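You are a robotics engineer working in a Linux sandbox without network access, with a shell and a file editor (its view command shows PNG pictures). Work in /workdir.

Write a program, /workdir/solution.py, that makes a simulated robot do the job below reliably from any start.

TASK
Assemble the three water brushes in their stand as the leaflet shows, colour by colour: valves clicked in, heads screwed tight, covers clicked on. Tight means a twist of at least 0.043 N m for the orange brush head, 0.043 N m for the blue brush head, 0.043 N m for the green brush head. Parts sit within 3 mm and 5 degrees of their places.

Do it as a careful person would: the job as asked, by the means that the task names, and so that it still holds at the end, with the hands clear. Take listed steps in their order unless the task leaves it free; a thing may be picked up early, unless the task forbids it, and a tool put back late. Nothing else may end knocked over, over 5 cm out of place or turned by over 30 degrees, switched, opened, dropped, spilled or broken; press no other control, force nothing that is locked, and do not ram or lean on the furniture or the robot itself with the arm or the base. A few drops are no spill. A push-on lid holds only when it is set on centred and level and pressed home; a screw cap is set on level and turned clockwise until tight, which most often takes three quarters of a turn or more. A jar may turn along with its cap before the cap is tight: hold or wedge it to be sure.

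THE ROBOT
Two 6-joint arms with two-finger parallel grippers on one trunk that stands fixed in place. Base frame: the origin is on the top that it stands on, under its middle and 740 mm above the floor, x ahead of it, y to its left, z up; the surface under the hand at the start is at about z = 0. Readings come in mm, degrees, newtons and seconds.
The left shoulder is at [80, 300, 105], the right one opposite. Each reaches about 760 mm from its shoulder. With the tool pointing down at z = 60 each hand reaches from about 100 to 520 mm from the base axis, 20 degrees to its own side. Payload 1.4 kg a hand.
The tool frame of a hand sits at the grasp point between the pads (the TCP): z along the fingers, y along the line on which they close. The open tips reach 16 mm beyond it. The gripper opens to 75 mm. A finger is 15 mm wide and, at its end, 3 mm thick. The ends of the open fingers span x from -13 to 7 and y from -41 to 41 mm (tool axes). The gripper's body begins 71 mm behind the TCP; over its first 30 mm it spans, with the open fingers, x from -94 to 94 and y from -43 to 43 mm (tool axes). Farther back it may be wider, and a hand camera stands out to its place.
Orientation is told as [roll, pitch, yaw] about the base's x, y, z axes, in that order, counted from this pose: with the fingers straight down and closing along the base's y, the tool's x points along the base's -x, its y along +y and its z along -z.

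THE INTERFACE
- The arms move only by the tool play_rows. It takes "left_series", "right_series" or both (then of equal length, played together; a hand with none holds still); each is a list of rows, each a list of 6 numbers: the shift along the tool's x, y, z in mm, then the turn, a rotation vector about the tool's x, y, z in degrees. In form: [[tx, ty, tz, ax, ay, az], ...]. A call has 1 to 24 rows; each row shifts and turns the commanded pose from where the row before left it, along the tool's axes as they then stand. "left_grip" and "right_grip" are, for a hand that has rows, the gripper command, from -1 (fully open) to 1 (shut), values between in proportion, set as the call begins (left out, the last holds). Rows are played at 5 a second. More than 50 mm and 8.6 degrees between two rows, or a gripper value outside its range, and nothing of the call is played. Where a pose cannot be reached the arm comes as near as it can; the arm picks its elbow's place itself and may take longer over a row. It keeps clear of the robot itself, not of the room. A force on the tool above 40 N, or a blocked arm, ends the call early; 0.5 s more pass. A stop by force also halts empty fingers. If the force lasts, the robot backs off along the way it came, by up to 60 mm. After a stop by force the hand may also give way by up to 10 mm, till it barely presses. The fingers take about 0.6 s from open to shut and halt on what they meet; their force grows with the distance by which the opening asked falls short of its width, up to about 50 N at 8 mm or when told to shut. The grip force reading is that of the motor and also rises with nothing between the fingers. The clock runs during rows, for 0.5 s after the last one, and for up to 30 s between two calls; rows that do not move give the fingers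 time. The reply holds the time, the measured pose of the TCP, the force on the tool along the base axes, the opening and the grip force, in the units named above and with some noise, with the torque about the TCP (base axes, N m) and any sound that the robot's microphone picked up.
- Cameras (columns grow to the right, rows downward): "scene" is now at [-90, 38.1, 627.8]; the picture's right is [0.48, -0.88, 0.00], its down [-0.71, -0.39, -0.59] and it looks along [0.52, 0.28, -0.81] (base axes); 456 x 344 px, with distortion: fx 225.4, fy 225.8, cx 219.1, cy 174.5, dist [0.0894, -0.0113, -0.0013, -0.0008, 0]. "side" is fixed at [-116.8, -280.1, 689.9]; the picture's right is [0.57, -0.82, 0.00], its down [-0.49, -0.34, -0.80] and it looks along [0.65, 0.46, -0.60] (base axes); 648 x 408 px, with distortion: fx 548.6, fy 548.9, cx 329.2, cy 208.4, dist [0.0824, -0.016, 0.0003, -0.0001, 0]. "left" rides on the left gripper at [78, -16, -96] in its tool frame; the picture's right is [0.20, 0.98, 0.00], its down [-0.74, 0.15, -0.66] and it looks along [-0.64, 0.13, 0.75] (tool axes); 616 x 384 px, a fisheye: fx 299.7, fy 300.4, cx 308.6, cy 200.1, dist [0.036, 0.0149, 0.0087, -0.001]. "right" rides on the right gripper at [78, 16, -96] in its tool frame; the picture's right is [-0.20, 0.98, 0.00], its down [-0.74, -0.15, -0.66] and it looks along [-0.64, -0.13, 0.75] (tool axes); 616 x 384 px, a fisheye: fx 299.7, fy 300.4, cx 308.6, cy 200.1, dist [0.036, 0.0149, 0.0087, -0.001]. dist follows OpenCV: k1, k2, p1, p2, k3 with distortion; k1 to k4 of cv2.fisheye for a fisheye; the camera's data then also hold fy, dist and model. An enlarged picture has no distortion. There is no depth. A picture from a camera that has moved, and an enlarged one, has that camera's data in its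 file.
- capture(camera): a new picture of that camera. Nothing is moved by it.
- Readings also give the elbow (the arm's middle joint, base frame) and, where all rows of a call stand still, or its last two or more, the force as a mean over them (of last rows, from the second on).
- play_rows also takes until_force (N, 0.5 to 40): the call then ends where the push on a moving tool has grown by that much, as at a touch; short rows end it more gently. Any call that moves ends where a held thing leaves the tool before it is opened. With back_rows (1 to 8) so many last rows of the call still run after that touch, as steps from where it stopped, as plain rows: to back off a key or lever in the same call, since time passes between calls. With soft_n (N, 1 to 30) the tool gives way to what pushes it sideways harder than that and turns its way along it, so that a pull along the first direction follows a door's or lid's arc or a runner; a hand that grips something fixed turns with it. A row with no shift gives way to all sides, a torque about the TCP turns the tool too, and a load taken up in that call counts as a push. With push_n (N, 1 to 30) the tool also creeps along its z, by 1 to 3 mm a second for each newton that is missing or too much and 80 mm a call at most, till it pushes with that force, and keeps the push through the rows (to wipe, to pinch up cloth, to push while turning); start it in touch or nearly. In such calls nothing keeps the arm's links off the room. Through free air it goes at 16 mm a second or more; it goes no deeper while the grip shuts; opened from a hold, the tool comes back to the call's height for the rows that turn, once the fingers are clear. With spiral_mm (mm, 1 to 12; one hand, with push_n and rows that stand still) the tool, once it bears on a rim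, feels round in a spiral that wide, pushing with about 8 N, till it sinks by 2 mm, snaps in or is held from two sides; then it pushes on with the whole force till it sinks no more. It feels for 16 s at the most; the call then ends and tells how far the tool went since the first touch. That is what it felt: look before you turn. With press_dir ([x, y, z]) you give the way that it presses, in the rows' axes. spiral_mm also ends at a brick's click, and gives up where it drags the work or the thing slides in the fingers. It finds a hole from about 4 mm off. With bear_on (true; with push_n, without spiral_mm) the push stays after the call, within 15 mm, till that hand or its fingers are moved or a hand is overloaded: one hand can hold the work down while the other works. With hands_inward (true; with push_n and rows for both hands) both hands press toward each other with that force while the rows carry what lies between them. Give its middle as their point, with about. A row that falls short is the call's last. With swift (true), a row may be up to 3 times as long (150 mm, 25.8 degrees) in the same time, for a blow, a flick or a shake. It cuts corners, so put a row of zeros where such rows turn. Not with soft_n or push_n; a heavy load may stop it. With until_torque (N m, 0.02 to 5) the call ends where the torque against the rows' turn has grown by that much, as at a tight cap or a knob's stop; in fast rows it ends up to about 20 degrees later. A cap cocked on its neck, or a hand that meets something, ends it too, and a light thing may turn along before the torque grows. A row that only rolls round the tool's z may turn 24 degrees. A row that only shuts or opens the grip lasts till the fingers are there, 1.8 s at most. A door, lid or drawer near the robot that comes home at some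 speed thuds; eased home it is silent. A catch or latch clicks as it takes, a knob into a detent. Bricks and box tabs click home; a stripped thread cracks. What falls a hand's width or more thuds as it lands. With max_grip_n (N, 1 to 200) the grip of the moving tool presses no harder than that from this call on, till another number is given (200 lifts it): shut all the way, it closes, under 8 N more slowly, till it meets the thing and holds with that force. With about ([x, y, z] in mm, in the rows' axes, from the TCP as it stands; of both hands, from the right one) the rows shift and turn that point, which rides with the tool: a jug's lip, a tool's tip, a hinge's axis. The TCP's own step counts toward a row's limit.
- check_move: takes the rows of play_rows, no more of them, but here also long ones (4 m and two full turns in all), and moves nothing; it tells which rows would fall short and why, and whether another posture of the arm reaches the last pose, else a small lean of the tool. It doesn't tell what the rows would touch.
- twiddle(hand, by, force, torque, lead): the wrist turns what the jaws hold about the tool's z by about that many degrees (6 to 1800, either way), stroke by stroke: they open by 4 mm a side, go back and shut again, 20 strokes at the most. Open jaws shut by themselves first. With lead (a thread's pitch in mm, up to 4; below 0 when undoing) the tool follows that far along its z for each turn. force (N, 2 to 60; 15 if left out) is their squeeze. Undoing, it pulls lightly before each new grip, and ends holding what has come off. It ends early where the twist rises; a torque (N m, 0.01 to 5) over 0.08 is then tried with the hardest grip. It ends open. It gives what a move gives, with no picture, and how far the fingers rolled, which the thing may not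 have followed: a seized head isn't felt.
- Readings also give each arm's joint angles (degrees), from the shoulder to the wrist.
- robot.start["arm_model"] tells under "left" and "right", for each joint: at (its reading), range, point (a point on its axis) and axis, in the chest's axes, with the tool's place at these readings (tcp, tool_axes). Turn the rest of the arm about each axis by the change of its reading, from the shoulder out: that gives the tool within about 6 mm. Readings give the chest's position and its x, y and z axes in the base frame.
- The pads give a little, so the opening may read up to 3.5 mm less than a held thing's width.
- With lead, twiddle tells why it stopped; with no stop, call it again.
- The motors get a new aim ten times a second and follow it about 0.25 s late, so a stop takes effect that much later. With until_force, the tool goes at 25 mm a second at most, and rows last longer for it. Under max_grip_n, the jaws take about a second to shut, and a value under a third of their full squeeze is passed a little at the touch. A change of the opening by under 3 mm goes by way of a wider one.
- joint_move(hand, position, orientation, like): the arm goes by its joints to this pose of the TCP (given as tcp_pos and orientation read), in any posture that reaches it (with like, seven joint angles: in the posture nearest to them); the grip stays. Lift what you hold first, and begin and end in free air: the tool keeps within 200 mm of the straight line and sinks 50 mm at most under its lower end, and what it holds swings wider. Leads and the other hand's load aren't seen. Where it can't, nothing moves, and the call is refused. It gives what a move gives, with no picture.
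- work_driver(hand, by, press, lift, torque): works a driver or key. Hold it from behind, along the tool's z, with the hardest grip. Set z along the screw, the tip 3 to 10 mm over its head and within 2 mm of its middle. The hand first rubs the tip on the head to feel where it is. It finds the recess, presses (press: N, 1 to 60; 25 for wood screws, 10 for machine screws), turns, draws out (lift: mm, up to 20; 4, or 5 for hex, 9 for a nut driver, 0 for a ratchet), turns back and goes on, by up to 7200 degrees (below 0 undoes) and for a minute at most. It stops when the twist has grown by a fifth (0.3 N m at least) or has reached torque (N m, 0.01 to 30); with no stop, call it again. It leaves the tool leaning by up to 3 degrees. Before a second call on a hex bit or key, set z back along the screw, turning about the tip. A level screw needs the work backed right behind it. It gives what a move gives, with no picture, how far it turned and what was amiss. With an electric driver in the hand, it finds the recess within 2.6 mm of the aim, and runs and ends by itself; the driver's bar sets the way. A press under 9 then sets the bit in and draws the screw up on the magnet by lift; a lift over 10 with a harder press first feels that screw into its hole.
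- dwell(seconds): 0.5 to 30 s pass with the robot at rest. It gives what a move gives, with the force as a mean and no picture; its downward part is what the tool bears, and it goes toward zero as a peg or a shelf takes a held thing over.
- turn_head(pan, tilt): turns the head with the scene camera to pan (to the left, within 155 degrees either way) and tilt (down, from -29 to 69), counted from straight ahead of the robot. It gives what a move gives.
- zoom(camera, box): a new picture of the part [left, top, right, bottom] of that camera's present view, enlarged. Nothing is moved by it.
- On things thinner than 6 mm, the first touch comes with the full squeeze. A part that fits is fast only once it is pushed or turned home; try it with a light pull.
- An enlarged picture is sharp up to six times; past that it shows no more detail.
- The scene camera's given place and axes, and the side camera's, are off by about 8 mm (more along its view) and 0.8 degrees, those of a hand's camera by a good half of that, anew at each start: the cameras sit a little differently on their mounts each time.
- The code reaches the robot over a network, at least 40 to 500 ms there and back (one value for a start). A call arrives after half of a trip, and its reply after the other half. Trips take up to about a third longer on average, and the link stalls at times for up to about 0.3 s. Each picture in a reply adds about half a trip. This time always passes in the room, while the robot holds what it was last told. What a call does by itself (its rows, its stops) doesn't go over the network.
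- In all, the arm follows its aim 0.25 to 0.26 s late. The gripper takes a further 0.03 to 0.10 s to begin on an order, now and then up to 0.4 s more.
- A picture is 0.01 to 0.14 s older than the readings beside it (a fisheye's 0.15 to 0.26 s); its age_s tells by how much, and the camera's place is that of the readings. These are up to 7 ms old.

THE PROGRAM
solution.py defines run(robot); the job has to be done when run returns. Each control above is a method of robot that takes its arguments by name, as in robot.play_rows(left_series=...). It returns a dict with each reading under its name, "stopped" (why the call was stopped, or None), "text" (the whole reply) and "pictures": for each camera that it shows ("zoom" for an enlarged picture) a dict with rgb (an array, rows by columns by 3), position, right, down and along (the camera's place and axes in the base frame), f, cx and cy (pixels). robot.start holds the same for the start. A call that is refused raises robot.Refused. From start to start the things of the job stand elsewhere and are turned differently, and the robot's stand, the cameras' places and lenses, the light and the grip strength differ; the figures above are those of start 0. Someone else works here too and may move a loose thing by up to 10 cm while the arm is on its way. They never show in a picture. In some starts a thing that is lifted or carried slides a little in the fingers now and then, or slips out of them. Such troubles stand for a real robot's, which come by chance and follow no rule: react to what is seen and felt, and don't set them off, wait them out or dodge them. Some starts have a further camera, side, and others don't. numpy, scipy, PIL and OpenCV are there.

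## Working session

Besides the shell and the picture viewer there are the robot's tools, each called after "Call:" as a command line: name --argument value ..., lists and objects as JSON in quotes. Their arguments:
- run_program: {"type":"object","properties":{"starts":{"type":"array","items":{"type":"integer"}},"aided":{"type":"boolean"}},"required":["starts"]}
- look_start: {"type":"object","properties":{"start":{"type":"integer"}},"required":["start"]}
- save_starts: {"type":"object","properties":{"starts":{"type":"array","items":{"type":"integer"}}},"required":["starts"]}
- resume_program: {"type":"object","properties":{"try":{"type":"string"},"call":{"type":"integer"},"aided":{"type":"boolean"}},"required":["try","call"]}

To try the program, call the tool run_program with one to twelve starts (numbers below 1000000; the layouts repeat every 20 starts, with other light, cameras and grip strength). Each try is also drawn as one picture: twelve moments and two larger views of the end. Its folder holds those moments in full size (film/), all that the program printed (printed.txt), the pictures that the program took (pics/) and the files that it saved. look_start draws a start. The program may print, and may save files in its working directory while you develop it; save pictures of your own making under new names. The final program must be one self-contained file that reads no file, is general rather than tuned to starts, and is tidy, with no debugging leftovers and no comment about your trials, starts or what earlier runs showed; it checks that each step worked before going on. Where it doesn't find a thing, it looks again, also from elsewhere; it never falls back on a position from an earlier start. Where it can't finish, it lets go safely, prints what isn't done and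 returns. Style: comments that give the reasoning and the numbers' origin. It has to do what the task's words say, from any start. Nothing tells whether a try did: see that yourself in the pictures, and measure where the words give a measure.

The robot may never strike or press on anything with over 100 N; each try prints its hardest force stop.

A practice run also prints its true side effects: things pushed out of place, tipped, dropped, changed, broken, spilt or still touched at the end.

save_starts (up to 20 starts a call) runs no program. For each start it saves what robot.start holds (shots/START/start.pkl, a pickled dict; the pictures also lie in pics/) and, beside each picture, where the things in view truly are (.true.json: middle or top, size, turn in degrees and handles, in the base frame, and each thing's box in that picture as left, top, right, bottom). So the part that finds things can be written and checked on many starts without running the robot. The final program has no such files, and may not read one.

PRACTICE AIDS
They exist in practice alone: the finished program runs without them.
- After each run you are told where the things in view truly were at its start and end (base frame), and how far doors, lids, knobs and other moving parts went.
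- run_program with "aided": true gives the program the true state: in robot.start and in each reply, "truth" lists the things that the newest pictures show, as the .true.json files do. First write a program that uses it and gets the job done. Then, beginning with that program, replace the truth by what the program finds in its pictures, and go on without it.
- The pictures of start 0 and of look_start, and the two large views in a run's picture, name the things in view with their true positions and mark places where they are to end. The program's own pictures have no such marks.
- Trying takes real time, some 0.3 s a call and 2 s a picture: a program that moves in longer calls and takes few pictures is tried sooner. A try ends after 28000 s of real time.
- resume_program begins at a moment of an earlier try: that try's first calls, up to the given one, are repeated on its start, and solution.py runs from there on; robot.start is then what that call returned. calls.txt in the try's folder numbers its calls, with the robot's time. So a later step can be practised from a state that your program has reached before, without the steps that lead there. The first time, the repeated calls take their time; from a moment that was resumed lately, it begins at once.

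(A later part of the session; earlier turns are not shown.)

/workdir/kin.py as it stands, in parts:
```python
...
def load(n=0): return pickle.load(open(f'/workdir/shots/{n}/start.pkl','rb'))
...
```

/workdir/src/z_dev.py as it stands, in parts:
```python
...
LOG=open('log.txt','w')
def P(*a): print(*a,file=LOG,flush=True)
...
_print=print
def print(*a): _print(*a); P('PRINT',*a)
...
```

```bash
cd /workdir && cat src/g_room.py src/h_find.py src/i_eyes.py
```

```text
# ---------------------------------------------------------------- what stands where

class Thing:
    """A part of a brush. Its state goes from loose over held and set (on its place) to fast."""

    def __init__(self, colour, kind):
        self.colour, self.kind, self.state, self.pose = colour, kind, "loose", None
        self.shape = HEADS[colour] if kind is HEAD else kind.shape

    def __str__(self):
        return f"{self.colour} {self.kind.name}"


class Room:
    """What is known of the things on the board, and how they stand in the way."""

    def __init__(self):
        self.stand, self.holes = None, {}
        self.things = {(colour, kind): Thing(colour, kind) for kind in KINDS for colour in COLOURS}

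    @property
    def floor(self):
        """The board's height; until the stand is found, that of the table with a 10 mm board on it."""
        return 10.0 if self.stand is None else self.stand[2, 3] - Stand.HEIGHT

    def hole(self, colour):
        return place(self.stand, self.holes[colour])

    def set_stand(self, pose):
        """Notes the stand's pose, which is level, and takes along what is in it."""
        self.stand = frame(pose[:3, 3], turn([0, 0, np.degrees(np.arctan2(pose[1, 0], pose[0, 0]))]))
        for thing in self.things.values():
            if thing.state in ("set", "fast"):
                thing.pose = frame(self.hole(thing.colour) + thing.kind.home * UP)

    def lost(self):
        return [thing for thing in self.things.values() if thing.state == "loose" and thing.pose is None]

    def clearance(self, balls, apart=(), floor=None):
        """How far balls (x, y, z, radius) keep from the floor and from all but the things in apart."""
        at = balls[:, :3]
        # The hand keeps to its own half of the table: in the other half the leaflet leans away.
        distance = np.minimum(at[:, 2] - (self.floor if floor is None else floor), at[:, 1] - 5 + 0.3 * at[:, 2])
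        if self.stand is not None:
            local = place(inverse(self.stand), at)
            for half, top in (((Stand.LENGTH / 2, Stand.WIDTH / 2), 0), (np.divide(Stand.PLATE, 2), -Stand.BLOCK)):
                distance = np.minimum(distance, outside(np.c_[abs(local[:, :2]) - half, local[:, 2] - top]))
        for thing in self.things.values():
            if thing.pose is not None and thing not in apart:
                local, half = place(inverse(thing.pose), at), thing.shape.length / 2
                excess = np.c_[np.hypot(local[:, 0], local[:, 1]) - thing.shape.radius, abs(local[:, 2] - half) - half]
                distance = np.minimum(distance, outside(excess))
        return (distance - balls[:, 3]).min()

    def hiding(self, apart=(), also=()):
        """A test of which points are hidden from an eye, also by further (shape, pose) pairs."""
        blockers = [(t.shape, t.pose) for t in self.things.values() if t.pose is not None and t not in apart]

        def hidden(points, eye):
            blocked = np.zeros(len(points), bool)
            if self.stand is not None and STAND not in apart:
                back = inverse(self.stand)
                blocked = STAND.blocks(place(back, points), place(back, eye))
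            for shape, pose in blockers + list(also):
                back = inverse(pose)
                blocked |= shape.blocks(place(back, points), place(back, eye), 0.8)
            return blocked
        return hidden


def outside(excess):
    """Distance to a box or cylinder, from how far each coordinate lies beyond it; below 0 inside."""
    return np.linalg.norm(np.maximum(excess, 0), axis=1) + np.minimum(excess.max(1), 0)


def carried(pose, balls):
    return np.c_[place(pose, balls[:, :3]), balls[:, 3]]


def rising(arm, q):
    """Joint angles that raise the tool from q in steps of about 8 mm, straight up while that is in reach."""
    path = [q]
    for _ in range(20):
        q = path[-1]
        higher = arm.reach(shifted(arm.true_pose(q), 8 * UP), min(4, arm.slack(q)))
        path.append(np.r_[q[0], q[1] - 0.6, max(q[2] - 0.5, min(q[2], 30)), q[3:]] if higher is None else higher)
    return path


def route(arm, room, start, goal, balls, floor=None, margin=18.0):
    """Joint angles from start up, across and down to goal, no higher than keeps margin mm clear, or None."""
    def clear(path, floor=None):
        placed = [carried(arm.true_pose(q), balls) for q in path]
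        return min(min(room.clearance(at, floor=floor), arm.clearance(q, at)) for q, at in zip(path, placed))

    up, down = rising(arm, start), rising(arm, goal)
    least = min(margin, clear([start]) - 1), min(margin, clear([goal]) - 1)
    for a, b in sorted(itertools.product((0, 2, 5, 9, 14, 20), repeat=2), key=sum):
        widest = abs(down[b] - up[a]).max()
        across = list(np.linspace(up[a], down[b], int(widest / 3) + 2)[1:])
        # A short step may stay as near to things as its ends are.
        if (clear(across, floor) >= min(margin, min(least) + widest / 2)
                and clear(up[:a + 1]) >= least[0] - 2 and clear(down[:b + 1]) >= least[1] - 2):
            return up[3:a:3] + up[a:a + 1] + across + down[:b][::3][::-1]
    return None


# ---------------------------------------------------------------- finding things by colour and shape

def colour_masks(view):
    """For each colour of the kit, the pixels that have it. Ratios of channels don't change with the light."""
    red, green, blue = np.log(cv2.GaussianBlur(view.pixels, (0, 0), 0.7) + 10).transpose(2, 0, 1)

    def beyond_surroundings(ratio):
        coarse = median_filter(cv2.resize(ratio, (24, 24), interpolation=cv2.INTER_AREA), 9, mode="reflect")
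        return ratio - cv2.resize(coarse, tuple(view.size))

    # Wood is orange too, so orange has to be redder than its surroundings, or, where bright
    # light has clipped the red, far less blue.
    redder = (beyond_surroundings(red - green) > 0.2) & (red - green > 0.3) & (red - blue > 0.7)
    purer = (beyond_surroundings(red - blue) > 0.3) & (red - green > 0.15) & (red - blue > 1.05)
    return {"orange": redder | purer, "blue": blue - np.maximum(red, green) > 0.2,
            "green": green - np.maximum(red, blue) > 0.13}


def blobs(view, level):
    """Each patch of a kit colour that could lie at this height: (colour, its pixels, its place)."""
    found = []
    for colour, mask in colour_masks(view).items():
        mask = cv2.morphologyEx(mask.astype(np.uint8), cv2.MORPH_OPEN, np.ones((2, 2)))
        # Print and the white band split a barrel's colour by up to 5 mm, seen from as near as 170 mm.
        bridge = cv2.getStructuringElement(cv2.MORPH_ELLIPSE, (int(view.focal[0] / 68) * 2 + 1,) * 2)
        count, labels = cv2.connectedComponents(cv2.morphologyEx(mask, cv2.MORPH_CLOSE, bridge))
        for label in range(1, count):
            hull = cv2.convexHull(cv2.findNonZero(np.uint8(labels == label)))
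            pixels = cv2.findNonZero(cv2.fillConvexPoly(np.zeros_like(mask, np.uint8), hull, 1))[:, 0]
            at = view.on_level(pixels.mean(0), level)
            distance, rays = np.linalg.norm(at - view.eye), view.ray(hull[:, 0])
            area = np.linalg.norm(np.cross(rays, np.roll(rays, 1, 0)).sum(0)) / 2 * distance ** 2
            # From a valve's end to twice a cover's side, in square mm. The right half of the table
            # is left out: the leaflet there shows drawings of the same things.
            if distance < 650 and at[1] > -10 and 15 < area < 1800:
                found.append((colour, pixels, at))
    return found


def find_stand(view, level):
    """A Fit of the stand, or None. Two of its labels, long patches in line, give the guess."""
    labels, guesses = [], []
    for colour, pixels, at in blobs(view, level):
        labels.append((colour, at, view.on_level(pixels, level)))
    for (colour, a, outline_a), (other, b, outline_b) in itertools.permutations(labels, 2):
        way, holes = unit(b - a), np.linalg.norm(b - a) / Stand.PITCH
        axes = np.c_[way, np.cross(UP, way), UP]
        sizes = np.array([np.ptp(outline @ axes, axis=0) for outline in (outline_a, outline_b)])
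        if colour != other and sizes[:, 0].max() > 18 and sizes[:, 1].max() < 15:
            for middle in {1: (-0.5, 0.5), 2: (0,)}.get(round(holes), ()):
                guesses.append(frame((a + b) / 2 + axes @ [middle * Stand.PITCH, -Stand.LABEL, 0], axes))
    fits = [Fit(view, STAND, guess, spread_of([6, 6, 12], 3)) for guess in guesses[:40]]
    return max((fit for fit in fits if fit.support > 0.7), key=lambda fit: fit.support, default=None)


def read_labels(sightings):
    """Which hole belongs to which colour, by the labels as all (view, stand pose) pairs show them."""
    votes = np.zeros((3, 3))
    for view, pose in sightings:
        masks, labels = colour_masks(view), place(pose, Stand.HOLES + [0, Stand.LABEL, 0])
        for k in np.flatnonzero(view.shows(labels)):
            column, row = view.project(labels[k]).round().astype(int)
            votes[k] += [masks[colour][row, column] for colour in COLOURS]
    if sorted(votes.argmax(1)) != [0, 1, 2] or votes.max(1).min() == 0:
        raise Trouble("the stand's labels can't be read")
    return {COLOURS[colour]: hole for colour, hole in zip(votes.argmax(1), Stand.HOLES)}


def overlap(view, pixels, pose, paint):
    """How well a coloured stretch of a part at this pose covers just these pixels, from 0 to 1."""
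    around = np.linspace(0, 2 * np.pi, 12, endpoint=False)
    rims = [[paint[2] * np.cos(t), paint[2] * np.sin(t), h] for h in paint[:2] for t in around]
    corner = pixels.min(0)
    hull = cv2.convexHull((view.project(place(pose, rims)) - corner).round().astype(np.int32))
    covered = cv2.fillConvexPoly(np.zeros(np.ptp(pixels, axis=0)[::-1] + 1, np.uint8), hull, 1)
    shared = covered[pixels[:, 1] - corner[1], pixels[:, 0] - corner[0]].sum()
    return shared / max(len(pixels) + cv2.contourArea(hull) - shared, len(pixels))


def recognise(view, room, thing, pixels):
    """The best (score, Fit) for these coloured pixels being this thing, standing or lying."""
    low, high, radius = thing.kind.paint
    lying = [(turn([0, 0, yaw])[:, 0], thing.kind.paint) for yaw in range(0, 360, 15)]
    # A standing valve's lower half is in its strip.
    standing = [] if thing.kind is BARREL else [(UP, (12 if thing.kind is VALVE else low, high, radius))]
    guesses = []
    for axis, paint in standing + lying:
        middle = (paint[0] + paint[1]) / 2
        centre = view.on_level(pixels.mean(0), room.floor + (middle if axis is UP else radius + 3))
        pose = along(centre - middle * axis, axis)
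        guesses.append((overlap(view, pixels, pose, paint), axis is UP, pose, paint))
    ranked = sorted(guesses[len(standing):], key=lambda guess: -guess[0])
    opposite = max((g for g in ranked if g[2][:3, 2] @ ranked[0][2][:3, 2] < -0.9), key=lambda guess: guess[0])
    best = 0.0, None
    for share, upright, pose, paint in guesses[:len(standing)] + [ranked[0], opposite]:
        if share > 0.42:
            # What lies may lie in a cradle, on the board or beside it: that shifts it along the sight line.
            sight = np.r_[unit(pose[:3, 3] - view.eye) * (2 if upright else 6), 0, 0, 0]
            spread = spread_of([3, 3, 1], 0.5 if upright else [2, 2, 7], lever=pose[:3, 2] * (paint[0] + paint[1]) / 2)
            fit = Fit(view, thing.shape, pose, spread + np.outer(sight, sight), veil(room, thing, pose))
            if place(fit.pose, paint[1] * UP)[2] - radius > room.floor - 14:  # the table is 9 mm below the board
                best = max(best, (fit.support * np.sqrt(overlap(view, pixels, fit.pose, paint)), fit), key=lambda b: b[0])
    return best


def has_colour(view, thing, pose):
    """Whether the thing's own colour shows on it at this pose more than the other two."""
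    points = place(pose, np.linspace(*thing.kind.paint[:2], 24)[:, None] * UP)
    columns, rows = view.project(points[view.shows(points)]).round().astype(int).T
    counts = {colour: mask[rows, columns].sum() for colour, mask in colour_masks(view).items()}
    return counts[thing.colour] >= max(counts.values())


def stands(pose):
    return pose[2, 2] > 0.9


def veil(room, thing, pose, also=()):
    """A test of which points of a thing at about this pose can't be seen."""
    hidden = room.hiding([thing], also)
    if thing.kind is VALVE and stands(pose):
        return lambda points, eye: hidden(points, eye) | (points[:, 2] < pose[2, 3] + 12)
    return hidden


# ---------------------------------------------------------------- looking round

TALLEST = 70.0  # no loose part stands higher above the board
# Where to look, spread over the left arm's half of the table: x, y, and from which side (1 is left).
LOOKOUTS = [(x, y, side) for y, side in ((180, 1), (260, -1), (80, 1)) for x in (480, 330, 220, 680)]
# Views of the stand that set each joint quite differently: heading (from the arm's bearing),
# pitch, roll and distance.
CALIBRATION = [(6, 66, 0, 240), (-39, 60, 0, 230), (56, 58, 0, 230), (-64, 45, 180, 260),
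               (-59, 58, 0, 220), (16, 45, 0, 250), (-14, 55, 45, 230), (11, 50, -50, 240)]


class Scout:
    """Finds the stand and the parts with the hand's camera, which is the one that can get close."""

    def __init__(self, hand, room):
        self.hand, self.arm, self.room = hand, hand.arm, room

    def sight(self, axes):
        """The way the camera sees past the fingertips, 18 degrees below the picture's middle."""
        return axes @ self.arm.camera()[:3, :3] @ turn([18, 0, 0]) @ UP

    def go_and_see(self, target, stances):
        """A wide view of the target from the first (tool axes, distance) that is safe, or None."""
        balls, floor = self.hand.balls(), self.room.floor + TALLEST
        for axes, distance in stances:
            pose = frame(target - distance * self.sight(axes) - axes @ self.arm.camera()[:3, 3], axes)
            q, placed = self.arm.reach(pose, 4), carried(pose, balls)
            if q is not None and min(self.room.clearance(placed, floor=floor), self.arm.clearance(q, placed)) > 25:
                path = route(self.arm, self.room, self.hand.q, q, balls, floor, 22)
                if path is not None:
                    self.hand.follow(path)
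                    return self.hand.look()
        return None

    def views(self, lookouts):
        """Wide views of these places, each from as steeply above as the wrist allows."""
        for x, y, side in lookouts:
            target = np.array([x, y, self.room.floor + 20])
            stances = [(tool_axes(self.arm.bearing(target) - side * heading, pitch, roll), distance)
                       for heading in (0, 20, 40, 60) for pitch in (80, 70, 60, 50)
                       for roll in (0, 90, -90, 180) for distance in (265, 320)]
            view = self.go_and_see(target, sorted(stances, key=lambda stance: round(self.sight(stance[0])[2], 1)))
            if view is not None:
                yield view

    def find_stand(self):
        for view in self.views(LOOKOUTS):
            fit = find_stand(view, self.room.floor + Stand.HEIGHT)
            if fit is not None:
                self.room.set_stand(fit.pose)
                return view, fit
        raise Trouble("the stand is nowhere to be seen")

    def calibrate(self):
        """Finds the stand, and from views all round it the arm's errors and the holes' colours."""
        seat_camera(self.hand)
        view, fit = self.find_stand()
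        sightings, seen = [(self.hand.q, view.pose, fit)], [(view, fit.pose)]
        self.room.set_stand(calibrate(self.arm, sightings, self.room.stand))
        for heading, pitch, roll, distance in CALIBRATION:
            middle = self.room.stand[:3, 3]
            axes = tool_axes(self.arm.bearing(middle) + heading, pitch, roll)
            view = self.go_and_see(middle, [(axes, distance), (axes, distance + 30)])
            fit = view and Fit(view, STAND, self.room.stand, spread_of(12, 3))
            if fit and fit.support > 0.75:
                sightings.append((self.hand.q, view.pose, fit))
                seen.append((view, fit.pose))
                self.room.set_stand(calibrate(self.arm, sightings, self.room.stand))
        if len(sightings) < 5:
            raise Trouble("the stand was seen from too few sides to calibrate the arm")
        self.room.holes = read_labels(seen)

    def known(self, view, colour, pixels):
        """Whether these pixels belong to a label of the stand or to a thing whose place is known."""
        ray = view.ray(pixels.mean(0))
        points = [self.room.hole(colour) + self.room.stand[:3, :3] @ [0, Stand.LABEL + 4, z] for z in (0, -15)]
        for thing in self.room.things.values():
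            if thing.colour == colour and thing.pose is not None:
                points += [place(thing.pose, h * UP) for h in np.linspace(*thing.kind.paint[:2], 5)]
        return np.linalg.norm(np.cross(np.array(points) - view.eye, ray), axis=1).min() < 11

    def identify(self, view):
        """Notes each lost thing that this enlarged view shows, those in front first."""
        for colour, pixels, _ in sorted(blobs(view, self.room.floor + 15), key=lambda b: np.linalg.norm(b[2] - view.eye)):
            cut_off = pixels.min() == 0 or (pixels.max(0) == view.size - 1).any()
            if not cut_off and not self.known(view, colour, pixels):
                trials = [(*recognise(view, self.room, self.room.things[colour, kind], pixels), kind) for kind in KINDS]
                # A barrel's coloured stretch would pass for a cover, but never a cover for a whole barrel.
                score, fit, kind = max(trials, key=lambda trial: trial[0] * (1.3 if trial[2] is BARREL else 1))
                if score > 0.6 and self.room.things[colour, kind] in self.room.lost():
                    self.room.things[colour, kind].pose = fit.pose

    def find_parts(self, first=()):
        """Looks for the lost things, first at these places, till they are all found."""
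        for wide in self.views(list(first) + LOOKOUTS):
            looked_at = []
            for colour, pixels, at in blobs(wide, self.room.floor + 15):
                wanted = any(thing.colour == colour for thing in self.room.lost())
                if wanted and not self.known(wide, colour, pixels) and all(np.linalg.norm(at - a) > 25 for a in looked_at):
                    looked_at.append(at)
                    self.identify(self.hand.zoom(at[None], 80))
            if not self.room.lost():
                return
```

```bash
cd /workdir && cat src/j_plan.py src/k_job.py
```

```text
# ---------------------------------------------------------------- choosing how to hold things

TIPS = np.array([[7.0, 0, 16], [-4.3, 0, 16]])  # the fingertips' two corners, midway between the fingers
PAD = np.array([1.0, 0, 11])  # the middle of the patch that grips
GOOD, LEAST = 12.0, 3.0  # margins, in degrees or mm: more than GOOD is no better, less than LEAST is no use


def heading_of(way):
    return np.degrees(np.arctan2(way[1], way[0]))


def grasp(room, thing, heading, pitch, roll=0):
    """The tool's pose to grip a thing. For a lying one, heading counts from the way to its foot."""
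    pose, kind = thing.pose, thing.kind
    if stands(pose):
        axes, (height, short) = tool_axes(heading, pitch), kind.standing
        return frame(place(pose, height * UP) - short * turn([0, 0, heading])[:, 0] - axes @ TIPS[0], axes)
    axes = tool_axes(heading_of(-pose[:3, 2]) + heading, pitch, roll)
    corners = (TIPS - TIPS.mean(0)) @ axes.T
    middle = place(pose, (kind.lying + abs(corners[0] @ pose[:3, 2])) * UP)
    # The lower corner goes well under the thing's axis, but stays 2 mm above the board.
    depth = np.clip(middle[2] - room.floor - 2, 0.6 * kind.paint[2], 7)
    return frame(middle + (abs(corners[0, 2]) - depth) * UP - axes @ TIPS.mean(0), axes)


def hold_after(tool, pose):
    """A thing's pose in the tool frame once the fingers have shut on it, and so have centred it."""
    loose = inverse(tool) @ pose
    height = (PAD - loose[:3, 3]) @ loose[:3, 2]
    axis = unit(loose[:3, 2] * [1, 0, 1])
    return along(place(loose, height * UP) * [1, 0, 1] - height * axis, axis)


def upright(hold, foot, heading):
    """The tool's pose, with the fingers towards heading, that stands the held thing on this point."""
    ahead = unit(UP - hold[2, 2] * hold[:3, 2])
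    axes = turn([0, 0, heading]) @ np.array([ahead, np.cross(hold[:3, 2], ahead), hold[:3, 2]])
    return frame(foot - axes @ hold[:3, 3], axes)


def entry(room, thing):
    """The height above the stand at which a thing's foot first meets what it goes into or over."""
    if thing.kind is BARREL:
        return 0.0
    below = room.things[thing.colour, KINDS[KINDS.index(thing.kind) - 1]]
    return below.kind.home + below.shape.length


def jaws(thing):
    """An opening that leaves 7 mm on each side."""
    return 2 * thing.shape.radius + 14


class Planner:
    """Tries headings and pitches of the hand for reach, room and a free view, and picks the best."""

    def __init__(self, hand, room):
        self.hand, self.arm, self.room = hand, hand.arm, room

    def margin(self, poses, balls, apart, floor=None, point=None, force=0.0):
        """The least margin at these poses; in the last, point pushes down with force."""
        least = GOOD
        for pose in poses:
            q = self.arm.reach(pose, 0)
            if q is None:
                return -np.inf
            placed = carried(pose, balls)
            least = min(least, self.arm.slack(q), self.arm.clearance(q, placed), self.room.clearance(placed, apart, floor))
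        # What is asked for in a push must be in reach too, but the arm never gets there.
        return min(least, 2 * self.arm.slack(self.arm.pressing(q, point, -force * UP))) if force else least

    def blindness(self, pose, points, apart):
        """The share of these points that the camera can't see from this pose of the tool."""
        return self.room.hiding(apart)(points, place(pose, self.arm.camera()[:3, 3])).mean()

    def brush(self, colour):
        return [thing for thing in self.room.things.values() if thing.colour == colour and thing.state != "loose"]

    def placing(self, thing, hold):
        """The best (worth, heading) with which to put a thing, held like this, in its place."""
        hole, top, own = self.room.hole(thing.colour), entry(self.room, thing), self.brush(thing.colour)
        balls, best = self.hand.balls(jaws(thing)), (-np.inf, None)
        for aside in range(-120, 121, 10):
            heading = self.arm.bearing(hole) + aside
            poses = [upright(hold, hole + height * UP, heading) for height in (top + 20, thing.kind.home)]
            worth = self.margin(poses, balls, own, point=hold[:3, 3], force=thing.kind.push)
            if worth > LEAST:
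                watched = hole + np.maximum(top - np.arange(0, 50, 10), 1)[:, None] * UP
                # From the arm's own side, the left, the hand has the most room.
                worth -= 6 * self.blindness(shifted(poses[0], -17 * UP), watched, own) + 0.02 * abs(aside + 15)
                best = max(best, (worth, heading))
        return best

    def picking(self, thing):
        """The best (heading, pitch, roll) to grip a loose thing so that it can also be placed."""
        if stands(thing.pose):
            bearing = self.arm.bearing(thing.pose[:3, 3])
            # At about 58 degrees the thing's side lies along the whole of the pad.
            options = [((bearing + aside, pitch, 0), 0.015 * abs(aside) + 0.12 * abs(pitch - 58))
                       for aside in range(-120, 121, 10) for pitch in range(30, 76, 5)]
        else:
            options = [((askew, pitch, roll), 0.15 * abs(askew) + 0.03 * abs(pitch - 50))
                       for askew in range(-24, 25, 3) for pitch in range(33, 91, 3) for roll in (0, 180)]
        balls, rated = self.hand.balls(jaws(thing)), []
        watched = place(thing.pose, np.linspace(*thing.kind.paint[:2], 6)[:, None] * UP)
        for stance, cost in options:
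            pose = grasp(self.room, thing, *stance)
            floor = place(pose, TIPS)[:, 2].min() - GOOD  # the fingertips are meant to go low
            margin = self.margin([pose, shifted(pose, 12 * UP)], balls, [thing], floor)
            if margin > LEAST:
                rated.append((margin - cost - 6 * self.blindness(pose, watched, [thing]), stance, pose))
        placings, best = {}, (-np.inf, None)
        for worth, stance, pose in sorted(rated, key=lambda option: -option[0]):
            if worth > best[0]:
                if stance[1:] not in placings:
                    placings[stance[1:]] = self.placing(thing, hold_after(pose, thing.pose))[0]
                best = max(best, (worth - GOOD + placings[stance[1:]], stance), key=lambda option: option[0])
        if best[1] is None:
            raise Trouble("no way to grip it leaves the hand room")
        return best[1]

    def turning(self, thing, force):
        """The (pitch, first heading, last heading) of the longest clockwise stroke on a thing in the stand."""
        balls, own, best = self.hand.balls(jaws(thing)), self.brush(thing.colour), (0, None)
        bearing = self.arm.bearing(thing.pose[:3, 3])
        for pitch in range(40, 71, 5):
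            run = []
            for heading in bearing + np.arange(80, -81, -5):
                pose = grasp(self.room, thing, heading, pitch)
                free = self.margin([shifted(pose, 15 * UP), pose], balls, own, point=PAD, force=force) > 6
                run = run + [heading] if free else []
                if run:
                    best = max(best, (run[0] - run[-1] + 0.1 * pitch, (pitch, run[0], run[-1])))
        if best[1] is None:
            raise Trouble("the hand has no room at the brush")
        return best[1]


# ---------------------------------------------------------------- the job

SEEN = 0.65   # a fit with this much of its outline on edges has found its thing; wrong ones get about half
LIGHT = 8.0   # N: with this push on it, a barrel stays put in its hole while its head runs down the thread
FIRM = 20.0   # N: and with this while the head is tightened; 15 is just enough
TIGHT = 0.05  # N m: the 0.043 asked for, and a little more


class Job:
    """Puts the parts in one by one. hold is the gripped thing's pose in the tool frame, or None."""

    def __init__(self, robot):
        self.robot, self.room, self.hand, self.hold = robot, Room(), Hand(robot), None
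        self.scout, self.planner = Scout(self.hand, self.room), Planner(self.hand, self.room)

    # ------------------------------------------------------------ close looks

    def see_loose(self, thing, mm):
        """Corrects the pose of a thing near the hand, known to about mm; it is lost if it isn't there."""
        pose, length = thing.pose, thing.shape.length
        view = self.hand.zoom(place(pose, [0 * UP, length * UP]), 10 + 2 * mm)
        spread = spread_of([mm, mm, 1.2], 0.5 if stands(pose) else [0.7, 0.7, 2], lever=pose[:3, 2] * thing.kind.lying)
        fit = Fit(view, thing.shape, pose, spread, veil(self.room, thing, pose))
        if fit.support < SEEN or not has_colour(view, thing, fit.pose):
            thing.pose, self.last_seen = None, pose[:3, 3]
            raise Trouble("it is not seen where it was")
        thing.pose = fit.pose

    def see_held(self, thing, view):
        """Measures how the thing sits in the fingers, and gives its pose. It may have slid or swung."""
        self.check_grip(thing)
        fits = []
        for swing, mm in ((0, 1.5), (0, 4), (-12, 2), (12, 2), (-24, 2), (24, 2), (-38, 2), (38, 2)):
            guess = view.tool @ frame(PAD, turn([0, swing, 0])) @ frame(-PAD) @ self.hold
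            spread = spread_of([mm, 0.4, mm], [1, 4, 1], view.tool[:3, :3], place(view.tool, PAD) - guess[:3, 3])
            fits.append(Fit(view, thing.shape, guess, spread))
            if fits[-1].support > 0.85:
                break
        fit = max(fits, key=lambda fit: fit.support)
        if fit.support < SEEN:
            raise Trouble("it can't be made out in the fingers")
        self.hold = inverse(view.tool) @ fit.pose
        return fit.pose

    def see_base(self, thing, view, kind, mm, also=()):
        """Corrects where the thing's brush stands, by its part of this kind or else by the stand.

        The arm's remaining errors of 2 or 3 mm differ from pose to pose. They are put down to the
        stand's place, so that it is right for the pose from which it was seen last.
        """
        room = self.room
        if kind is None:
            shape, pose, point, apart = STAND, room.stand, room.holes[thing.colour], [STAND]
        else:
            base = room.things[thing.colour, kind]
            shape, pose, point, apart = base.shape, base.pose, base.shape.length * UP, [base]
        spread = spread_of([mm, mm, 0.6 * mm], 0.3 if kind is None else 0.5, lever=pose[:3, :3] @ point)
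        fit = Fit(view, shape, pose, spread, room.hiding(apart, also))
        if fit.support < SEEN:
            raise Trouble("its place is not seen where it was")
        room.set_stand(shifted(room.stand, place(fit.pose, point) - place(pose, point)))
        return fit

    def see_miss(self, thing, mm):
        """How far the held thing's foot is from the middle of what it goes into or over."""
        hole, top = self.room.hole(thing.colour), entry(self.room, thing)
        if thing.kind is BARREL:
            points = [hole + side * 60 * self.room.stand[:3, 0] for side in (-1, 1)]
        else:
            points = [hole + (thing.kind.home - 22) * UP, place(self.hand.pose @ self.hold, thing.shape.length * UP)]
        view = self.hand.zoom(np.array(points), 10)
        pose = self.see_held(thing, view)
        base = {BARREL: None, COVER: HEAD}.get(thing.kind, BARREL)
        self.see_base(thing, view, base, mm, [(thing.shape, pose)])
        return pose[:3, 3] - self.room.hole(thing.colour) - top * UP

    def see_gap(self, thing):
        """How far above home a thing in the stand sits; it is lost if it isn't there."""
        kind, hole = thing.kind, self.room.hole(thing.colour)
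        heights = (0, 72) if kind is BARREL else (42, kind.home + thing.shape.length + 4)
        view = self.hand.zoom(hole + np.array(heights)[:, None] * UP, 12)
        if kind is BARREL:
            self.see_base(thing, view, None, 2)
            home, doubt = thing.pose, [0.7, 0.7, 3]
        else:
            barrel = self.see_base(thing, view, BARREL, 2.5).pose
            home, doubt = barrel @ frame((kind.home - BARREL.home) * UP), [0.25, 0.25, 3]
        fit = Fit(view, thing.shape, home, spread_of(doubt, 0.8), veil(self.room, thing, home))
        if fit.support < SEEN:
            thing.state, thing.pose, self.last_seen = "loose", None, hole
            raise Trouble("it is not seen in its place")
        return (fit.pose[:3, 3] - home[:3, 3]) @ home[:3, 2]

    # ------------------------------------------------------------ gripping and carrying

    def travel(self, pose, thing=None):
        """Goes to a pose by a clear way, also for the thing in the hand."""
        balls = self.hand.balls()
        if thing is not None:
            heights = np.linspace(thing.shape.radius, thing.shape.length - 3, 10)[:, None]
            balls = np.vstack([balls, np.c_[place(self.hold, heights * UP), np.full(10, thing.shape.radius)]])
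        path = route(self.hand.arm, self.room, self.hand.q, self.hand.angles(pose), balls)
        if path is None:
            raise Trouble("there is no clear way for the arm")
        self.hand.follow(path)

    def hover(self, thing, stance):
        """Brings the open fingers 12 mm over a thing's top, ready to come straight down."""
        self.hand.grip(jaws(thing))
        pose = grasp(self.room, thing, *stance)
        top = place(thing.pose, thing.shape.length * UP)[2] + (0 if stands(thing.pose) else thing.shape.radius)
        steps = int(np.ceil((top + 12 - place(pose, TIPS)[:, 2].min()) / 8))
        self.travel(self.hand.arm.true_pose(rising(self.hand.arm, self.hand.angles(pose))[steps]))

    def check_grip(self, thing):
        # A valve held by its flange reads 2.5 mm more, a barrel by its neck 4 mm less.
        if not -2.5 < self.hand.opening - thing.kind.width < 3.2:
            raise Trouble(f"the fingers stand at {self.hand.opening:.0f} mm, not on it")

    def shut(self, thing, force=200):
        self.hand.grip(0, force)
        self.check_grip(thing)
        self.hold = hold_after(self.hand.pose, thing.pose)

    def let_go(self, thing):
        self.hand.grip(jaws(thing))
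        self.hold = None

    def pick(self, thing):
        hand, stance = self.hand, self.planner.picking(thing)
        self.hover(thing, stance)
        self.see_loose(thing, 3.5)
        hand.arrive(shifted(grasp(self.room, thing, *stance), 11 * UP), TIPS[0], (1.5, 2.5), 4)
        for _ in range(3):
            self.see_loose(thing, 1.5)
            goal = grasp(self.room, thing, *stance)
            if np.linalg.norm(place(goal, TIPS[0]) - place(hand.pose, TIPS[0])) < 1.4:
                break
            hand.arrive(goal, TIPS[0], (0.8, 0.9), 5)
        # Gripped askew, a barrel has to turn into line, which its cradle allows only once it is lifted.
        askew = not stands(thing.pose) and abs(stance[0]) > 3
        self.shut(thing, 10 if askew else 200)
        self.taken_from, thing.state, thing.pose = hand.pose, "held", None
        if askew:
            hand.rise(24)
            hand.grip(0)
        hand.rise(16 if askew else 40)
        self.see_held(thing, hand.zoom(place(hand.pose @ self.hold, [0 * UP, thing.shape.length * UP]), 18))

    def put_back(self, thing):
        """Lets go of a held thing just where it was taken from."""
        self.travel(shifted(self.taken_from, 16 * UP), thing)
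        self.hand.arrive(shifted(self.taken_from, 2 * UP), PAD, (1.0, 1.5), 3)
        thing.state, thing.pose = "loose", self.hand.pose @ self.hold
        self.let_go(thing)
        self.hand.rise(40)

    # ------------------------------------------------------------ putting on

    def standing_at(self, thing, height, heading=None):
        """The tool's pose that has the held thing's foot so high over its hole."""
        heading = heading_of(self.hand.goal[:3, 2]) if heading is None else heading
        return upright(self.hold, self.room.hole(thing.colour) + height * UP, heading)

    def foot_height(self, thing):
        # Under a push, the motors read the tool 0.3 mm a newton deeper than it is.
        return place(self.hand.pose, self.hold[:3, 3])[2] - self.room.hole(thing.colour)[2] + 0.3 * self.hand.force

    def set_on(self, thing):
        """Lines the held thing up by sight, tries it lightly and, if it goes in, lowers it all the way."""
        hand, kind, top = self.hand, thing.kind, entry(self.room, thing)
        heading = self.planner.placing(thing, self.hold)[1]
        if heading is None:
            raise Trouble("held like this, it can't be brought to its place")
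        self.travel(self.standing_at(thing, top + 20, heading), thing)
        self.see_miss(thing, 3)
        for hop in range(12):
            hand.arrive(self.standing_at(thing, top + 3.5, heading), self.hold[:3, 3], (0.6, 1.5), 2, aside=5)
            miss, foot = self.see_miss(thing, 1.5), self.hold[:3, 3]
            if np.hypot(*miss[:2]) < kind.fit + 0.06 * hop and miss[2] < 6:
                # From where it is seen to be right it goes straight down, with too little force to do harm.
                hand.goal, hand.lead = hand.pose, gap(hand.aim, read_pose(hand.reply))
                touch = shifted(hand.pose, -miss[2] * UP)
                hand.press(foot, (touch, 0, 3), (shifted(touch, -UP), 2.5 if kind is VALVE else 1.5, 4))
                if self.foot_height(thing) < top - 2:
                    rows = 3 + int((top - kind.rest) / 3)
                    hand.press(foot, (self.standing_at(thing, kind.rest, heading), 3.5, rows))
                    if self.foot_height(thing) < kind.rest + 2.5:
                        thing.state = "set"
                        self.room.set_stand(self.room.stand)
                        return
                hand.press(foot, (self.standing_at(thing, self.foot_height(thing), heading), 0, 3),
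                           (self.standing_at(thing, top + 6, heading), 0, 8))
        raise Trouble("it does not go in")

    def regrip(self, thing, heading, pitch, gap_above):
        """Grips a thing in the stand, which sits so far above home, with the hand already round or over it."""
        thing.pose = frame(self.room.hole(thing.colour) + (thing.kind.home + gap_above) * UP)
        self.hand.arrive(grasp(self.room, thing, heading, pitch), TIPS[0], (1.5, 1.5), 4)
        self.shut(thing)

    def release(self, thing):
        """Eases off the push, opens, and rises enough for a free look at the thing."""
        self.hand.press(self.hold[:3, 3], (self.standing_at(thing, self.foot_height(thing)), 0, 6))
        self.let_go(thing)
        self.hand.rise(24)

    def push_home(self, thing):
        """Presses a barrel to the bottom of its hole, or a valve or cover till it clicks."""
        hand, kind = self.hand, thing.kind
        if self.hold is None:
            pitch, first, last = self.planner.turning(thing, kind.push)
            self.hover(thing, ((first + last) / 2, pitch))
            self.regrip(thing, (first + last) / 2, pitch, self.see_gap(thing))
        # A cover clicks at about 4 N and a valve at about 11.
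        for force in (6,) if kind is BARREL else np.arange(7, kind.push + 1, 6):
            if kind is BARREL or "snap" not in hand.heard:
                hand.press(self.hold[:3, 3], (self.standing_at(thing, kind.home), force, 6))
        self.release(thing)
        above = self.see_gap(thing)
        if above > (2.0 if kind is BARREL or "snap" in hand.heard else 0.6):
            raise Trouble(f"it sits {above:.1f} mm too high")

    def screw(self, thing):
        """Turns a head clockwise stroke by stroke till it is seen to be down and felt to be tight.

        The thread takes two turns for its 4 mm. The other arm can't reach round the leaflet to hold
        the barrel, so the push on the head holds it by its friction in the stand.
        """
        hand = self.hand
        if self.hold is not None:
            self.release(thing)
        pitch, first, last = self.planner.turning(thing, FIRM)
        self.hover(thing, (first, pitch))
        rows, turned, firmly = int((first - last) / 7) + 1, 0, 0
        while turned < 2000:
            above = self.see_gap(thing)
            self.regrip(thing, first, pitch, above)
            start, end = (grasp(self.room, thing, heading, pitch) for heading in (first, last))
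            axis = place(inverse(start), thing.pose[:3, 3])
            # The last 0.7 mm, and what the sight of it may be off by, are less than 200 degrees.
            down = above < 0.7
            force = FIRM if down or turned > 900 else LIGHT
            try:
                hand.press(axis, (start, force, 5))
                hand.press(axis, (end, force, rows), **({"until_torque": TIGHT} if down and firmly >= 200 else {}))
            except Stopped:
                if "torque" not in hand.reply["stopped"]:
                    raise
                self.release(thing)
                return
            turned, firmly = turned + first - last, firmly + down * (first - last)
            hand.press(axis, (end, 0, 5))
            self.let_go(thing)
            hand.press(axis, (start, 0, rows))
        raise Trouble(f"it is {above:.1f} mm from home and not felt to be tight")

    # ------------------------------------------------------------ the course of the work

    def advance(self, thing):
        """Takes a thing from whatever state it is in to fast."""
        if thing.state == "loose" and thing.pose is None:
            self.hand.grip(75)
            self.scout.find_parts([(*self.last_seen[:2], 1)])
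            if thing.pose is None:
                raise Trouble("it is nowhere to be seen")
        if thing.state == "loose":
            self.pick(thing)
        self.hand.heard = ""
        if thing.state == "held":
            self.set_on(thing)
        if thing.kind is HEAD:
            self.screw(thing)
        else:
            self.push_home(thing)
        thing.state = "fast"
        self.room.set_stand(self.room.stand)

    def back_off(self, thing, give_up_hold):
        """After trouble: takes the push off, lets go of what isn't being carried, and rises."""
        hand = self.hand
        hand.follow([hand.q])
        if thing.state == "held" and hand.opening < 4:
            thing.state, self.last_seen = "loose", hand.pose[:3, 3]
        if thing.state != "held":
            self.let_go(thing)
        hand.rise(56)
        if thing.state == "held" and give_up_hold:
            self.put_back(thing)

    def mount(self, thing):
        for attempt in range(ATTEMPTS):
            try:
                return self.advance(thing)
            except Trouble as trouble:
                print(f"{thing}: {trouble}")
            try:
                self.back_off(thing, attempt % 2 == 1)
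            except Trouble as trouble:
                print(f"{thing}: {trouble}")

    def work(self):
        room, home = self.room, self.hand.pose
        self.scout.calibrate()
        self.scout.find_parts()
        # Far holes first: the hand then never has to reach over a taller brush.
        order = sorted(COLOURS, key=lambda colour: -np.linalg.norm(room.hole(colour) - self.hand.arm.points[0]))
        for stage, kind in enumerate(KINDS):
            for colour in order:
                thing = room.things[colour, kind]
                if thing.state != "fast" and all(room.things[colour, k].state == "fast" for k in KINDS[:stage]):
                    self.mount(thing)
        self.travel(shifted(home, 70 * UP))


ATTEMPTS = 6


def run(robot):
    job = Job(robot)
    try:
        job.work()
    except Trouble as trouble:
        print(trouble)
    undone = [str(thing) for thing in job.room.things.values() if thing.state != "fast"]
    print("Not done: " + ", ".join(undone) if undone else "All three brushes are assembled.")
```

```bash
cd /workdir && cat src/z_dev.py; cat mk.sh res.sh dev.py
```

```text
import pickle,base64,copy,time,sys
np.set_printoptions(precision=2,suppress=True,linewidth=200)
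LOG=open('log.txt','w')
def P(*a): print(*a,file=LOG,flush=True)
KEEP=[]; PICS=open('pics.pkl','wb')
_note=Hand.note
def note(s,r):
    _note(s,r)
    extra=[l for l in r['text'].split('\n') if l and not l.startswith(('time_s','left_','right_','chest','head pan','left joints allow'))]
    P('   .',getattr(s.robot,'n',0),r['time_s'],r['stopped'] or '',s.pose[:3,3].round(1),'lead',(s.aim[:3,3]-np.array(r['left_tcp_pos'])).round(0) if hasattr(s,'aim') else '','F',r['left_contact_force'],'g',r['left_opening'],' | '.join(extra)[:300])
Hand.note=note
SHAPES=dict({'STAND':STAND},**{k.name.upper()+'.shape':k.shape for k in KINDS},**{f'HEADS[{c!r}]':h for c,h in HEADS.items()})
def flush():
    while KEEP: pickle.dump(KEEP.pop(0),PICS)
    PICS.flush()
_view=Hand.view; COUNT=[0]
def view(s,picture):
    v=_view(s,picture); flush(); v.id=COUNT[0]; COUNT[0]+=1
    f=sys._getframe(2)
    v.rec=dict(jpg=cv2.imencode('.jpg',v.rgb,[1,93])[1],focal=v.focal,centre=v.centre,fisheye=v.fisheye,q=s.q,opening=s.opening,pose=v.pose,tool=v.tool,tag=f.f_code.co_name,items=[],floor=ROOM[0].floor,stand=ROOM[0].stand)
    KEEP.append(v.rec); P('pic',v.id,v.rec['tag']); return v
Hand.view=view
_fit=Fit.__init__
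def fit(s,view,shape,guess,*a,**k):
    _fit(s,view,shape,guess,*a,**k); name=next((n for n,x in SHAPES.items() if x is shape),None); who=sys._getframe(1).f_code.co_name
    if name and hasattr(view,'rec') and (who not in('recognise','<listcomp>') or s.support>.7):
        view.rec['items'].append((name,s.pose)); view.rec['tag']+=f' {s.support:.2f}'
        P('   fit',who,name,f'{s.support:.2f}','at',s.pose[:3,3].round(1),'axis',s.pose[:3,2],'moved',(s.pose[:3,3]-guess[:3,3]).round(1))
Fit.__init__=fit
ROOM=[None]; _room=Room.__init__
def room(s): _room(s); ROOM[0]=s
Room.__init__=room
class Counted:
    def __init__(s,r): s.r=r; s.n=0; s.start=r.start; s.Refused=r.Refused
    def __getattr__(s,k):
        def f(**a):
            s.n+=1; return getattr(s.r,k)(**a)
        return f

RESUME=None; CK={}; STOP_AFTER=None
_print=print
def print(*a): _print(*a); P('PRINT',*a)
def traced(cls,name,show=True):
    f=getattr(cls,name)
    def g(s,*a,**k):
        P('>>',name,*[str(x) if isinstance(x,Thing) else np.round(x,1) if isinstance(x,(float,int,tuple)) else '' for x in a])
        r=f(s,*a,**k)
        if r is not None and not isinstance(r,Fit) and np.size(r)<8: P('<<',name,np.round(np.array(r,float),2))
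        return r
    setattr(cls,name,g)
for n in ('picking','turning'): traced(Planner,n)
for n in ('see_miss','see_gap','pick','set_on','push_home','screw','back_off','put_back','foot_height'): traced(Job,n)
_sa=Job.see_held
def see_held(s,t,v):
    old=s.hold; r=_sa(s,t,v); d=np.linalg.norm(s.hold[:3,3]-old[:3,3]); a=angle(s.hold[:3,2],old[:3,2])
    P('   hold',s.hold[:3,3].round(1),'ang',round(np.degrees(np.arctan2(s.hold[0,2],-s.hold[2,2])),1),'SLIP %.1f mm %.1f deg'%(d,a) if d>2.5 or a>3 else ''); return r
Job.see_held=see_held
def truth(job):
    T=job.robot.capture(camera='side').get('truth') if job.robot.start.get('truth') else None
    return {x['name']:x for x in T or []}
_regrip=Job.regrip
def regrip(s,t,*a):
    T=truth(s); b,h=T.get(t.colour+' brush barrel'),T.get(t.colour+' brush head')
    if b and h: P('REL',t.colour,(h['yaw']-b['yaw']+180)%360-180,'barrel',b['yaw'],b['tilt'],h['foot_top_z'])
    _regrip(s,t,*a)
Job.regrip=regrip
_mount=Job.mount
def mount(job,thing):
    hand,room=job.hand,job.room; name=f'{thing.colour}_{thing.kind.name}'
    st=dict(hand.robot.start); st['pictures']={'left':dict(st['pictures']['left'],rgb=np.zeros((384,616,3),np.uint8))}; st['pictures']['left']['rgb']=None
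    CK[name]=copy.deepcopy(dict(n=hand.robot.n,start=st,arm=hand.arm.__dict__,hand={a:(b if a!='reply' else {x:y for x,y in b.items() if x!='pictures'}) for a,b in hand.__dict__.items() if a not in('robot','arm')},
        stand=room.stand,holes=room.holes,things={(c,k.name):{a:b for a,b in t.__dict__.items() if a not in('shape','kind')} for (c,k),t in room.things.items()}))
    pickle.dump(CK,open('ckpt.pkl','wb')); P('CHECKPOINT',name,hand.robot.n,'cpu',round(time.process_time()))
    _mount(job,thing)
    if name==STOP_AFTER: raise Trouble('dev stop')
Job.mount=mount
_run=run; _job=Job.__init__
def run(robot):
    robot=Counted(robot)
    if RESUME:
        c=pickle.loads(base64.b64decode(RESUME)); c['start']['pictures']['left']['rgb']=np.zeros((384,616,3),np.uint8); robot.start=c['start']; robot.n=c['n']
        def init(job,r):
            _job(job,r); job.hand.arm.__dict__.update(c['arm']); job.hand.__dict__.update(c['hand']); job.room.stand=c['stand']; job.room.holes=c['holes']
            for (col,k),t in job.room.things.items(): t.__dict__.update(c['things'][col,k.name])
            job.scout.calibrate=lambda:None
            fp=job.scout.find_parts; job.scout.find_parts=lambda first=(): fp(first) if first else None
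        Job.__init__=init
    try: _run(robot)
    finally: flush(); P('END calls',robot.n,'pics',COUNT,'cpu',round(time.process_time()))
#!/bin/bash
cat /workdir/src/[a-z]_*.py "$@" > /workdir/solution.py
#!/bin/bash
# res.sh rundir checkpoint [stop_after]
cat /workdir/src/[a-z]_*.py > /workdir/solution.py
python - <<PY
import pickle,base64
c=pickle.load(open('/workdir/runs/$1/ckpt.pkl','rb'))['$2']
open('/workdir/solution.py','a').write('\nRESUME=%r\nSTOP_AFTER=%r\n'%(base64.b64encode(pickle.dumps(c)),'$3'))
print('call',c['n'])
PY
"offline helpers"
import glob,pickle,numpy as np,cv2
np.set_printoptions(precision=2,suppress=True,linewidth=200)
for f in sorted(glob.glob('/workdir/src/[a-y]_*.py')): exec(compile(open(f).read(),f,'exec'))
from kin import load
from mont import mont,rundir
def oldview(c,arm): return View(c,arm,np.array(c['r']['left_joint angles'])[JOINTS],c['r']['left_opening'])
def draw(v,items,scale=1,hidden=None,mask=False):
    im=np.ascontiguousarray(v.rgb[:,:,::-1])
    if mask: im=im.copy(); im[cv2.morphologyEx(v.hand,cv2.MORPH_GRADIENT,np.ones((3,3)))>0]=(255,255,0)
    im=cv2.resize(im,None,fx=scale,fy=scale,interpolation=cv2.INTER_CUBIC)
    for k,(sh,pose) in enumerate(items):
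        P,T,ok=sh.outline(pose,v.eye); ok=ok&v.shows(P)
        if hidden: ok&=~hidden(P,v.eye)
        for u in v.project(P[ok]): cv2.circle(im,tuple(np.round(((u+.5)*scale-.5)*16).astype(int)),14,[(255,0,255),(0,255,255),(0,0,255)][k%3],-1,cv2.LINE_AA,4)
    return np.ascontiguousarray(im[::-1,::-1])
def kept(n,st='*'):
    d=glob.glob(f'/workdir/runs/{int(n):03d}_start{st}')[0]; out=[]
    with open(d+'/pics.pkl','rb') as f:
        try:
            while True: out.append(pickle.load(f))
        except (EOFError,pickle.UnpicklingError): pass
    return out
def view_of(d):
    pic=dict(rgb=cv2.imdecode(d['jpg'],1),f=d['focal'][0],fy=d['focal'][1],cx=d['centre'][0],cy=d['centre'][1])
    if d['fisheye'] is not None: pic.update(model='fisheye',dist=d['fisheye'])
    return View(pic,d['pose'],d['tool'],d['opening'])
def show(K,idx,cols=4,size=(440,440),path='/workdir/v/a.png'):
    if isinstance(K,tuple): K=kept(*K)
    idx=[i%len(K) for i in idx]
    mont([draw(view_of(K[i]),[(eval(n),p) for n,p in K[i]['items']]) for i in idx],cols,size,path,labels=[f"{i} {K[i]['tag']}" for i in idx])
```

Call:
run_program --starts '[0]' --aided true

```text
start 0: the program crashed; ended at 0 s after 0 calls; force stops 0; side effects: none; picture: runs/041_start0/film.png
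truly, at the start (base frame, mm): orange brush barrel middle [721.0, 189.0, 22.0], turned 90.0 degrees; blue brush barrel middle [721.0, 129.0, 22.0], turned 90.0 degrees; green brush barrel middle [721.0, 249.0, 22.0], turned 90.0 degrees; orange brush valve middle [335.0, 130.0, 22.0], turned 180.0 degrees; orange brush head middle [270.0, 250.0, 39.0], turned 180.0 degrees; orange bristle cover middle [205.0, 190.0, 33.0], turned 180.0 degrees; blue brush valve middle [335.0, 250.0, 22.0], turned 180.0 degrees; blue brush head middle [270.0, 190.0, 40.0], turned 180.0 degrees; blue bristle cover middle [205.0, 130.0, 33.0], turned 180.0 degrees; green brush valve middle [335.0, 190.0, 22.0], turned 180.0 degrees; green brush head middle [270.0, 130.0, 42.0], turned 180.0 degrees; green bristle cover middle [205.0, 250.0, 33.0], turned 180.0 degrees; water brush stand middle [485.0, 180.0, 29.0], turned 180.0 degrees; brush project board middle [485.0, 160.0, 12.0], turned 180.0 degrees; water brush leaflet middle [538.0, -149.0, 133.0], turned 178.0 degrees
truly, at the end (base frame, mm): orange brush barrel middle [721.0, 189.0, 22.0], turned 90.0 degrees; blue brush barrel middle [721.0, 129.0, 22.0], turned 90.0 degrees; green brush barrel middle [721.0, 249.0, 22.0], turned 90.0 degrees; orange brush valve middle [335.0, 130.0, 22.0], turned 180.0 degrees; orange brush head middle [270.0, 250.0, 39.0], turned 180.0 degrees; orange bristle cover middle [205.0, 190.0, 33.0], turned 180.0 degrees; blue brush valve middle [335.0, 250.0, 22.0], turned 180.0 degrees; blue brush head middle [270.0, 190.0, 40.0], turned 180.0 degrees; blue bristle cover middle [205.0, 130.0, 33.0], turned 180.0 degrees; green brush valve middle [335.0, 190.0, 22.0], turned 180.0 degrees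; green brush head middle [270.0, 130.0, 42.0], turned 180.0 degrees; green bristle cover middle [205.0, 250.0, 33.0], turned 180.0 degrees; water brush stand middle [485.0, 180.0, 29.0], turned 180.0 degrees; brush project board middle [485.0, 160.0, 12.0], turned 180.0 degrees; water brush leaflet middle [538.0, -149.0, 133.0], turned 178.0 degrees
Traceback (most recent call last):
  File "solution.py", line 1638, in run
    try: _run(robot)
         ~~~~^^^^^^^
  File "solution.py", line 1544, in run
    job = Job(robot)
  File "solution.py", line 1237, in __init__
    self.robot, self.room, self.hand, self.hold = robot, Room(), Hand(robot), None
                                                                 ~~~~^^^^^^^
  File "solution.py", line 638, in __init__
    self.note(robot.start)
    ~~~~~~~~~^^^^^^^^^^^^^
  File "solution.py", line 1560, in note
    P('   .',getattr(s.robot,'n',0),r['time_s'],r['stopped'] or '',s.pose[:3,3].round(1),'lead',(s.aim[:3,3]-np.array(r['left_tcp_pos'])).round(0) if hasattr(s,'aim') else '','F',r['left_contact_force'],'g',r['left_opening'],' | '.join(extra)[:300])
    ~^^^^^^^^^^^^^^^^^^^^^^^^^^^^^^^^^^^^^^^^^^^^^^^^^^^^^^^^^^^^^^^^^^^^^^^^^^^^^^^^^^^^^^^^^^^^^^^^^^^^^^^^^^^^^^^^^^^^^^^^^^^^^^^^^^^^^^^^^^^^^^^^^^^^^^^^^^^^^^^^^^^^^^^^^^^^^^^^^^^^^^^^^^^^^^^^^^^^^^^^^^^^^^^^^^^^^^^^^^^^^^^^^^^^^^^^^^^^^^^^^^^^
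  File "solution.py", line 1554, in P
    def P(*a): print(*a,file=LOG,flush=True)
               ~~~~~^^^^^^^^^^^^^^^^^^^^^^^^
TypeError: print() got an unexpected keyword argument 'file'

During handling of the above exception, another exception occurred:

Traceback (most recent call last):
  File "solution.py", line 1639, in run
    finally: flush(); P('END calls',robot.n,'pics',COUNT,'cpu',round(time.process_time()))
                      ~^^^^^^^^^^^^^^^^^^^^^^^^^^^^^^^^^^^^^^^^^^^^^^^^^^^^^^^^^^^^^^^^^^^
  File "solution.py", line 1554, in P
    def P(*a): print(*a,file=LOG,flush=True)
               ~~~~~^^^^^^^^^^^^^^^^^^^^^^^^
TypeError: print() got an unexpected keyword argument 'file'
```

```bash
cd /workdir && python - <<'E'
s=open('src/z_dev.py').read()
s=s.replace("def P(*a): print(*a,file=LOG,flush=True)","_print=print\ndef P(*a): _print(*a,file=LOG,flush=True)").replace("_print=print\ndef print(*a)","def print(*a)")
s=s.replace("r['time_s'],r['stopped'] or ''","r['time_s'],r.get('stopped') or ''")
open('src/z_dev.py','w').write(s)
E
./mk.sh; python -c "
import pickle
s=pickle.load(open('shots/0/start.pkl','rb')); print(s.keys())"
```

```text
dict_keys(['stopped', 'text', 'time_s', 'left_tcp_pos', 'left_orientation', 'left_contact_force', 'left_wrist_torque', 'left_opening', 'left_gripper_force', 'left_joint angles', 'left_elbow', 'right_tcp_pos', 'right_orientation', 'right_contact_force', 'right_wrist_torque', 'right_opening', 'right_gripper_force', 'right_joint angles', 'right_elbow', 'chest position', 'chest axes', 'head pan, tilt', 'pictures', 'arm_model'])
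```

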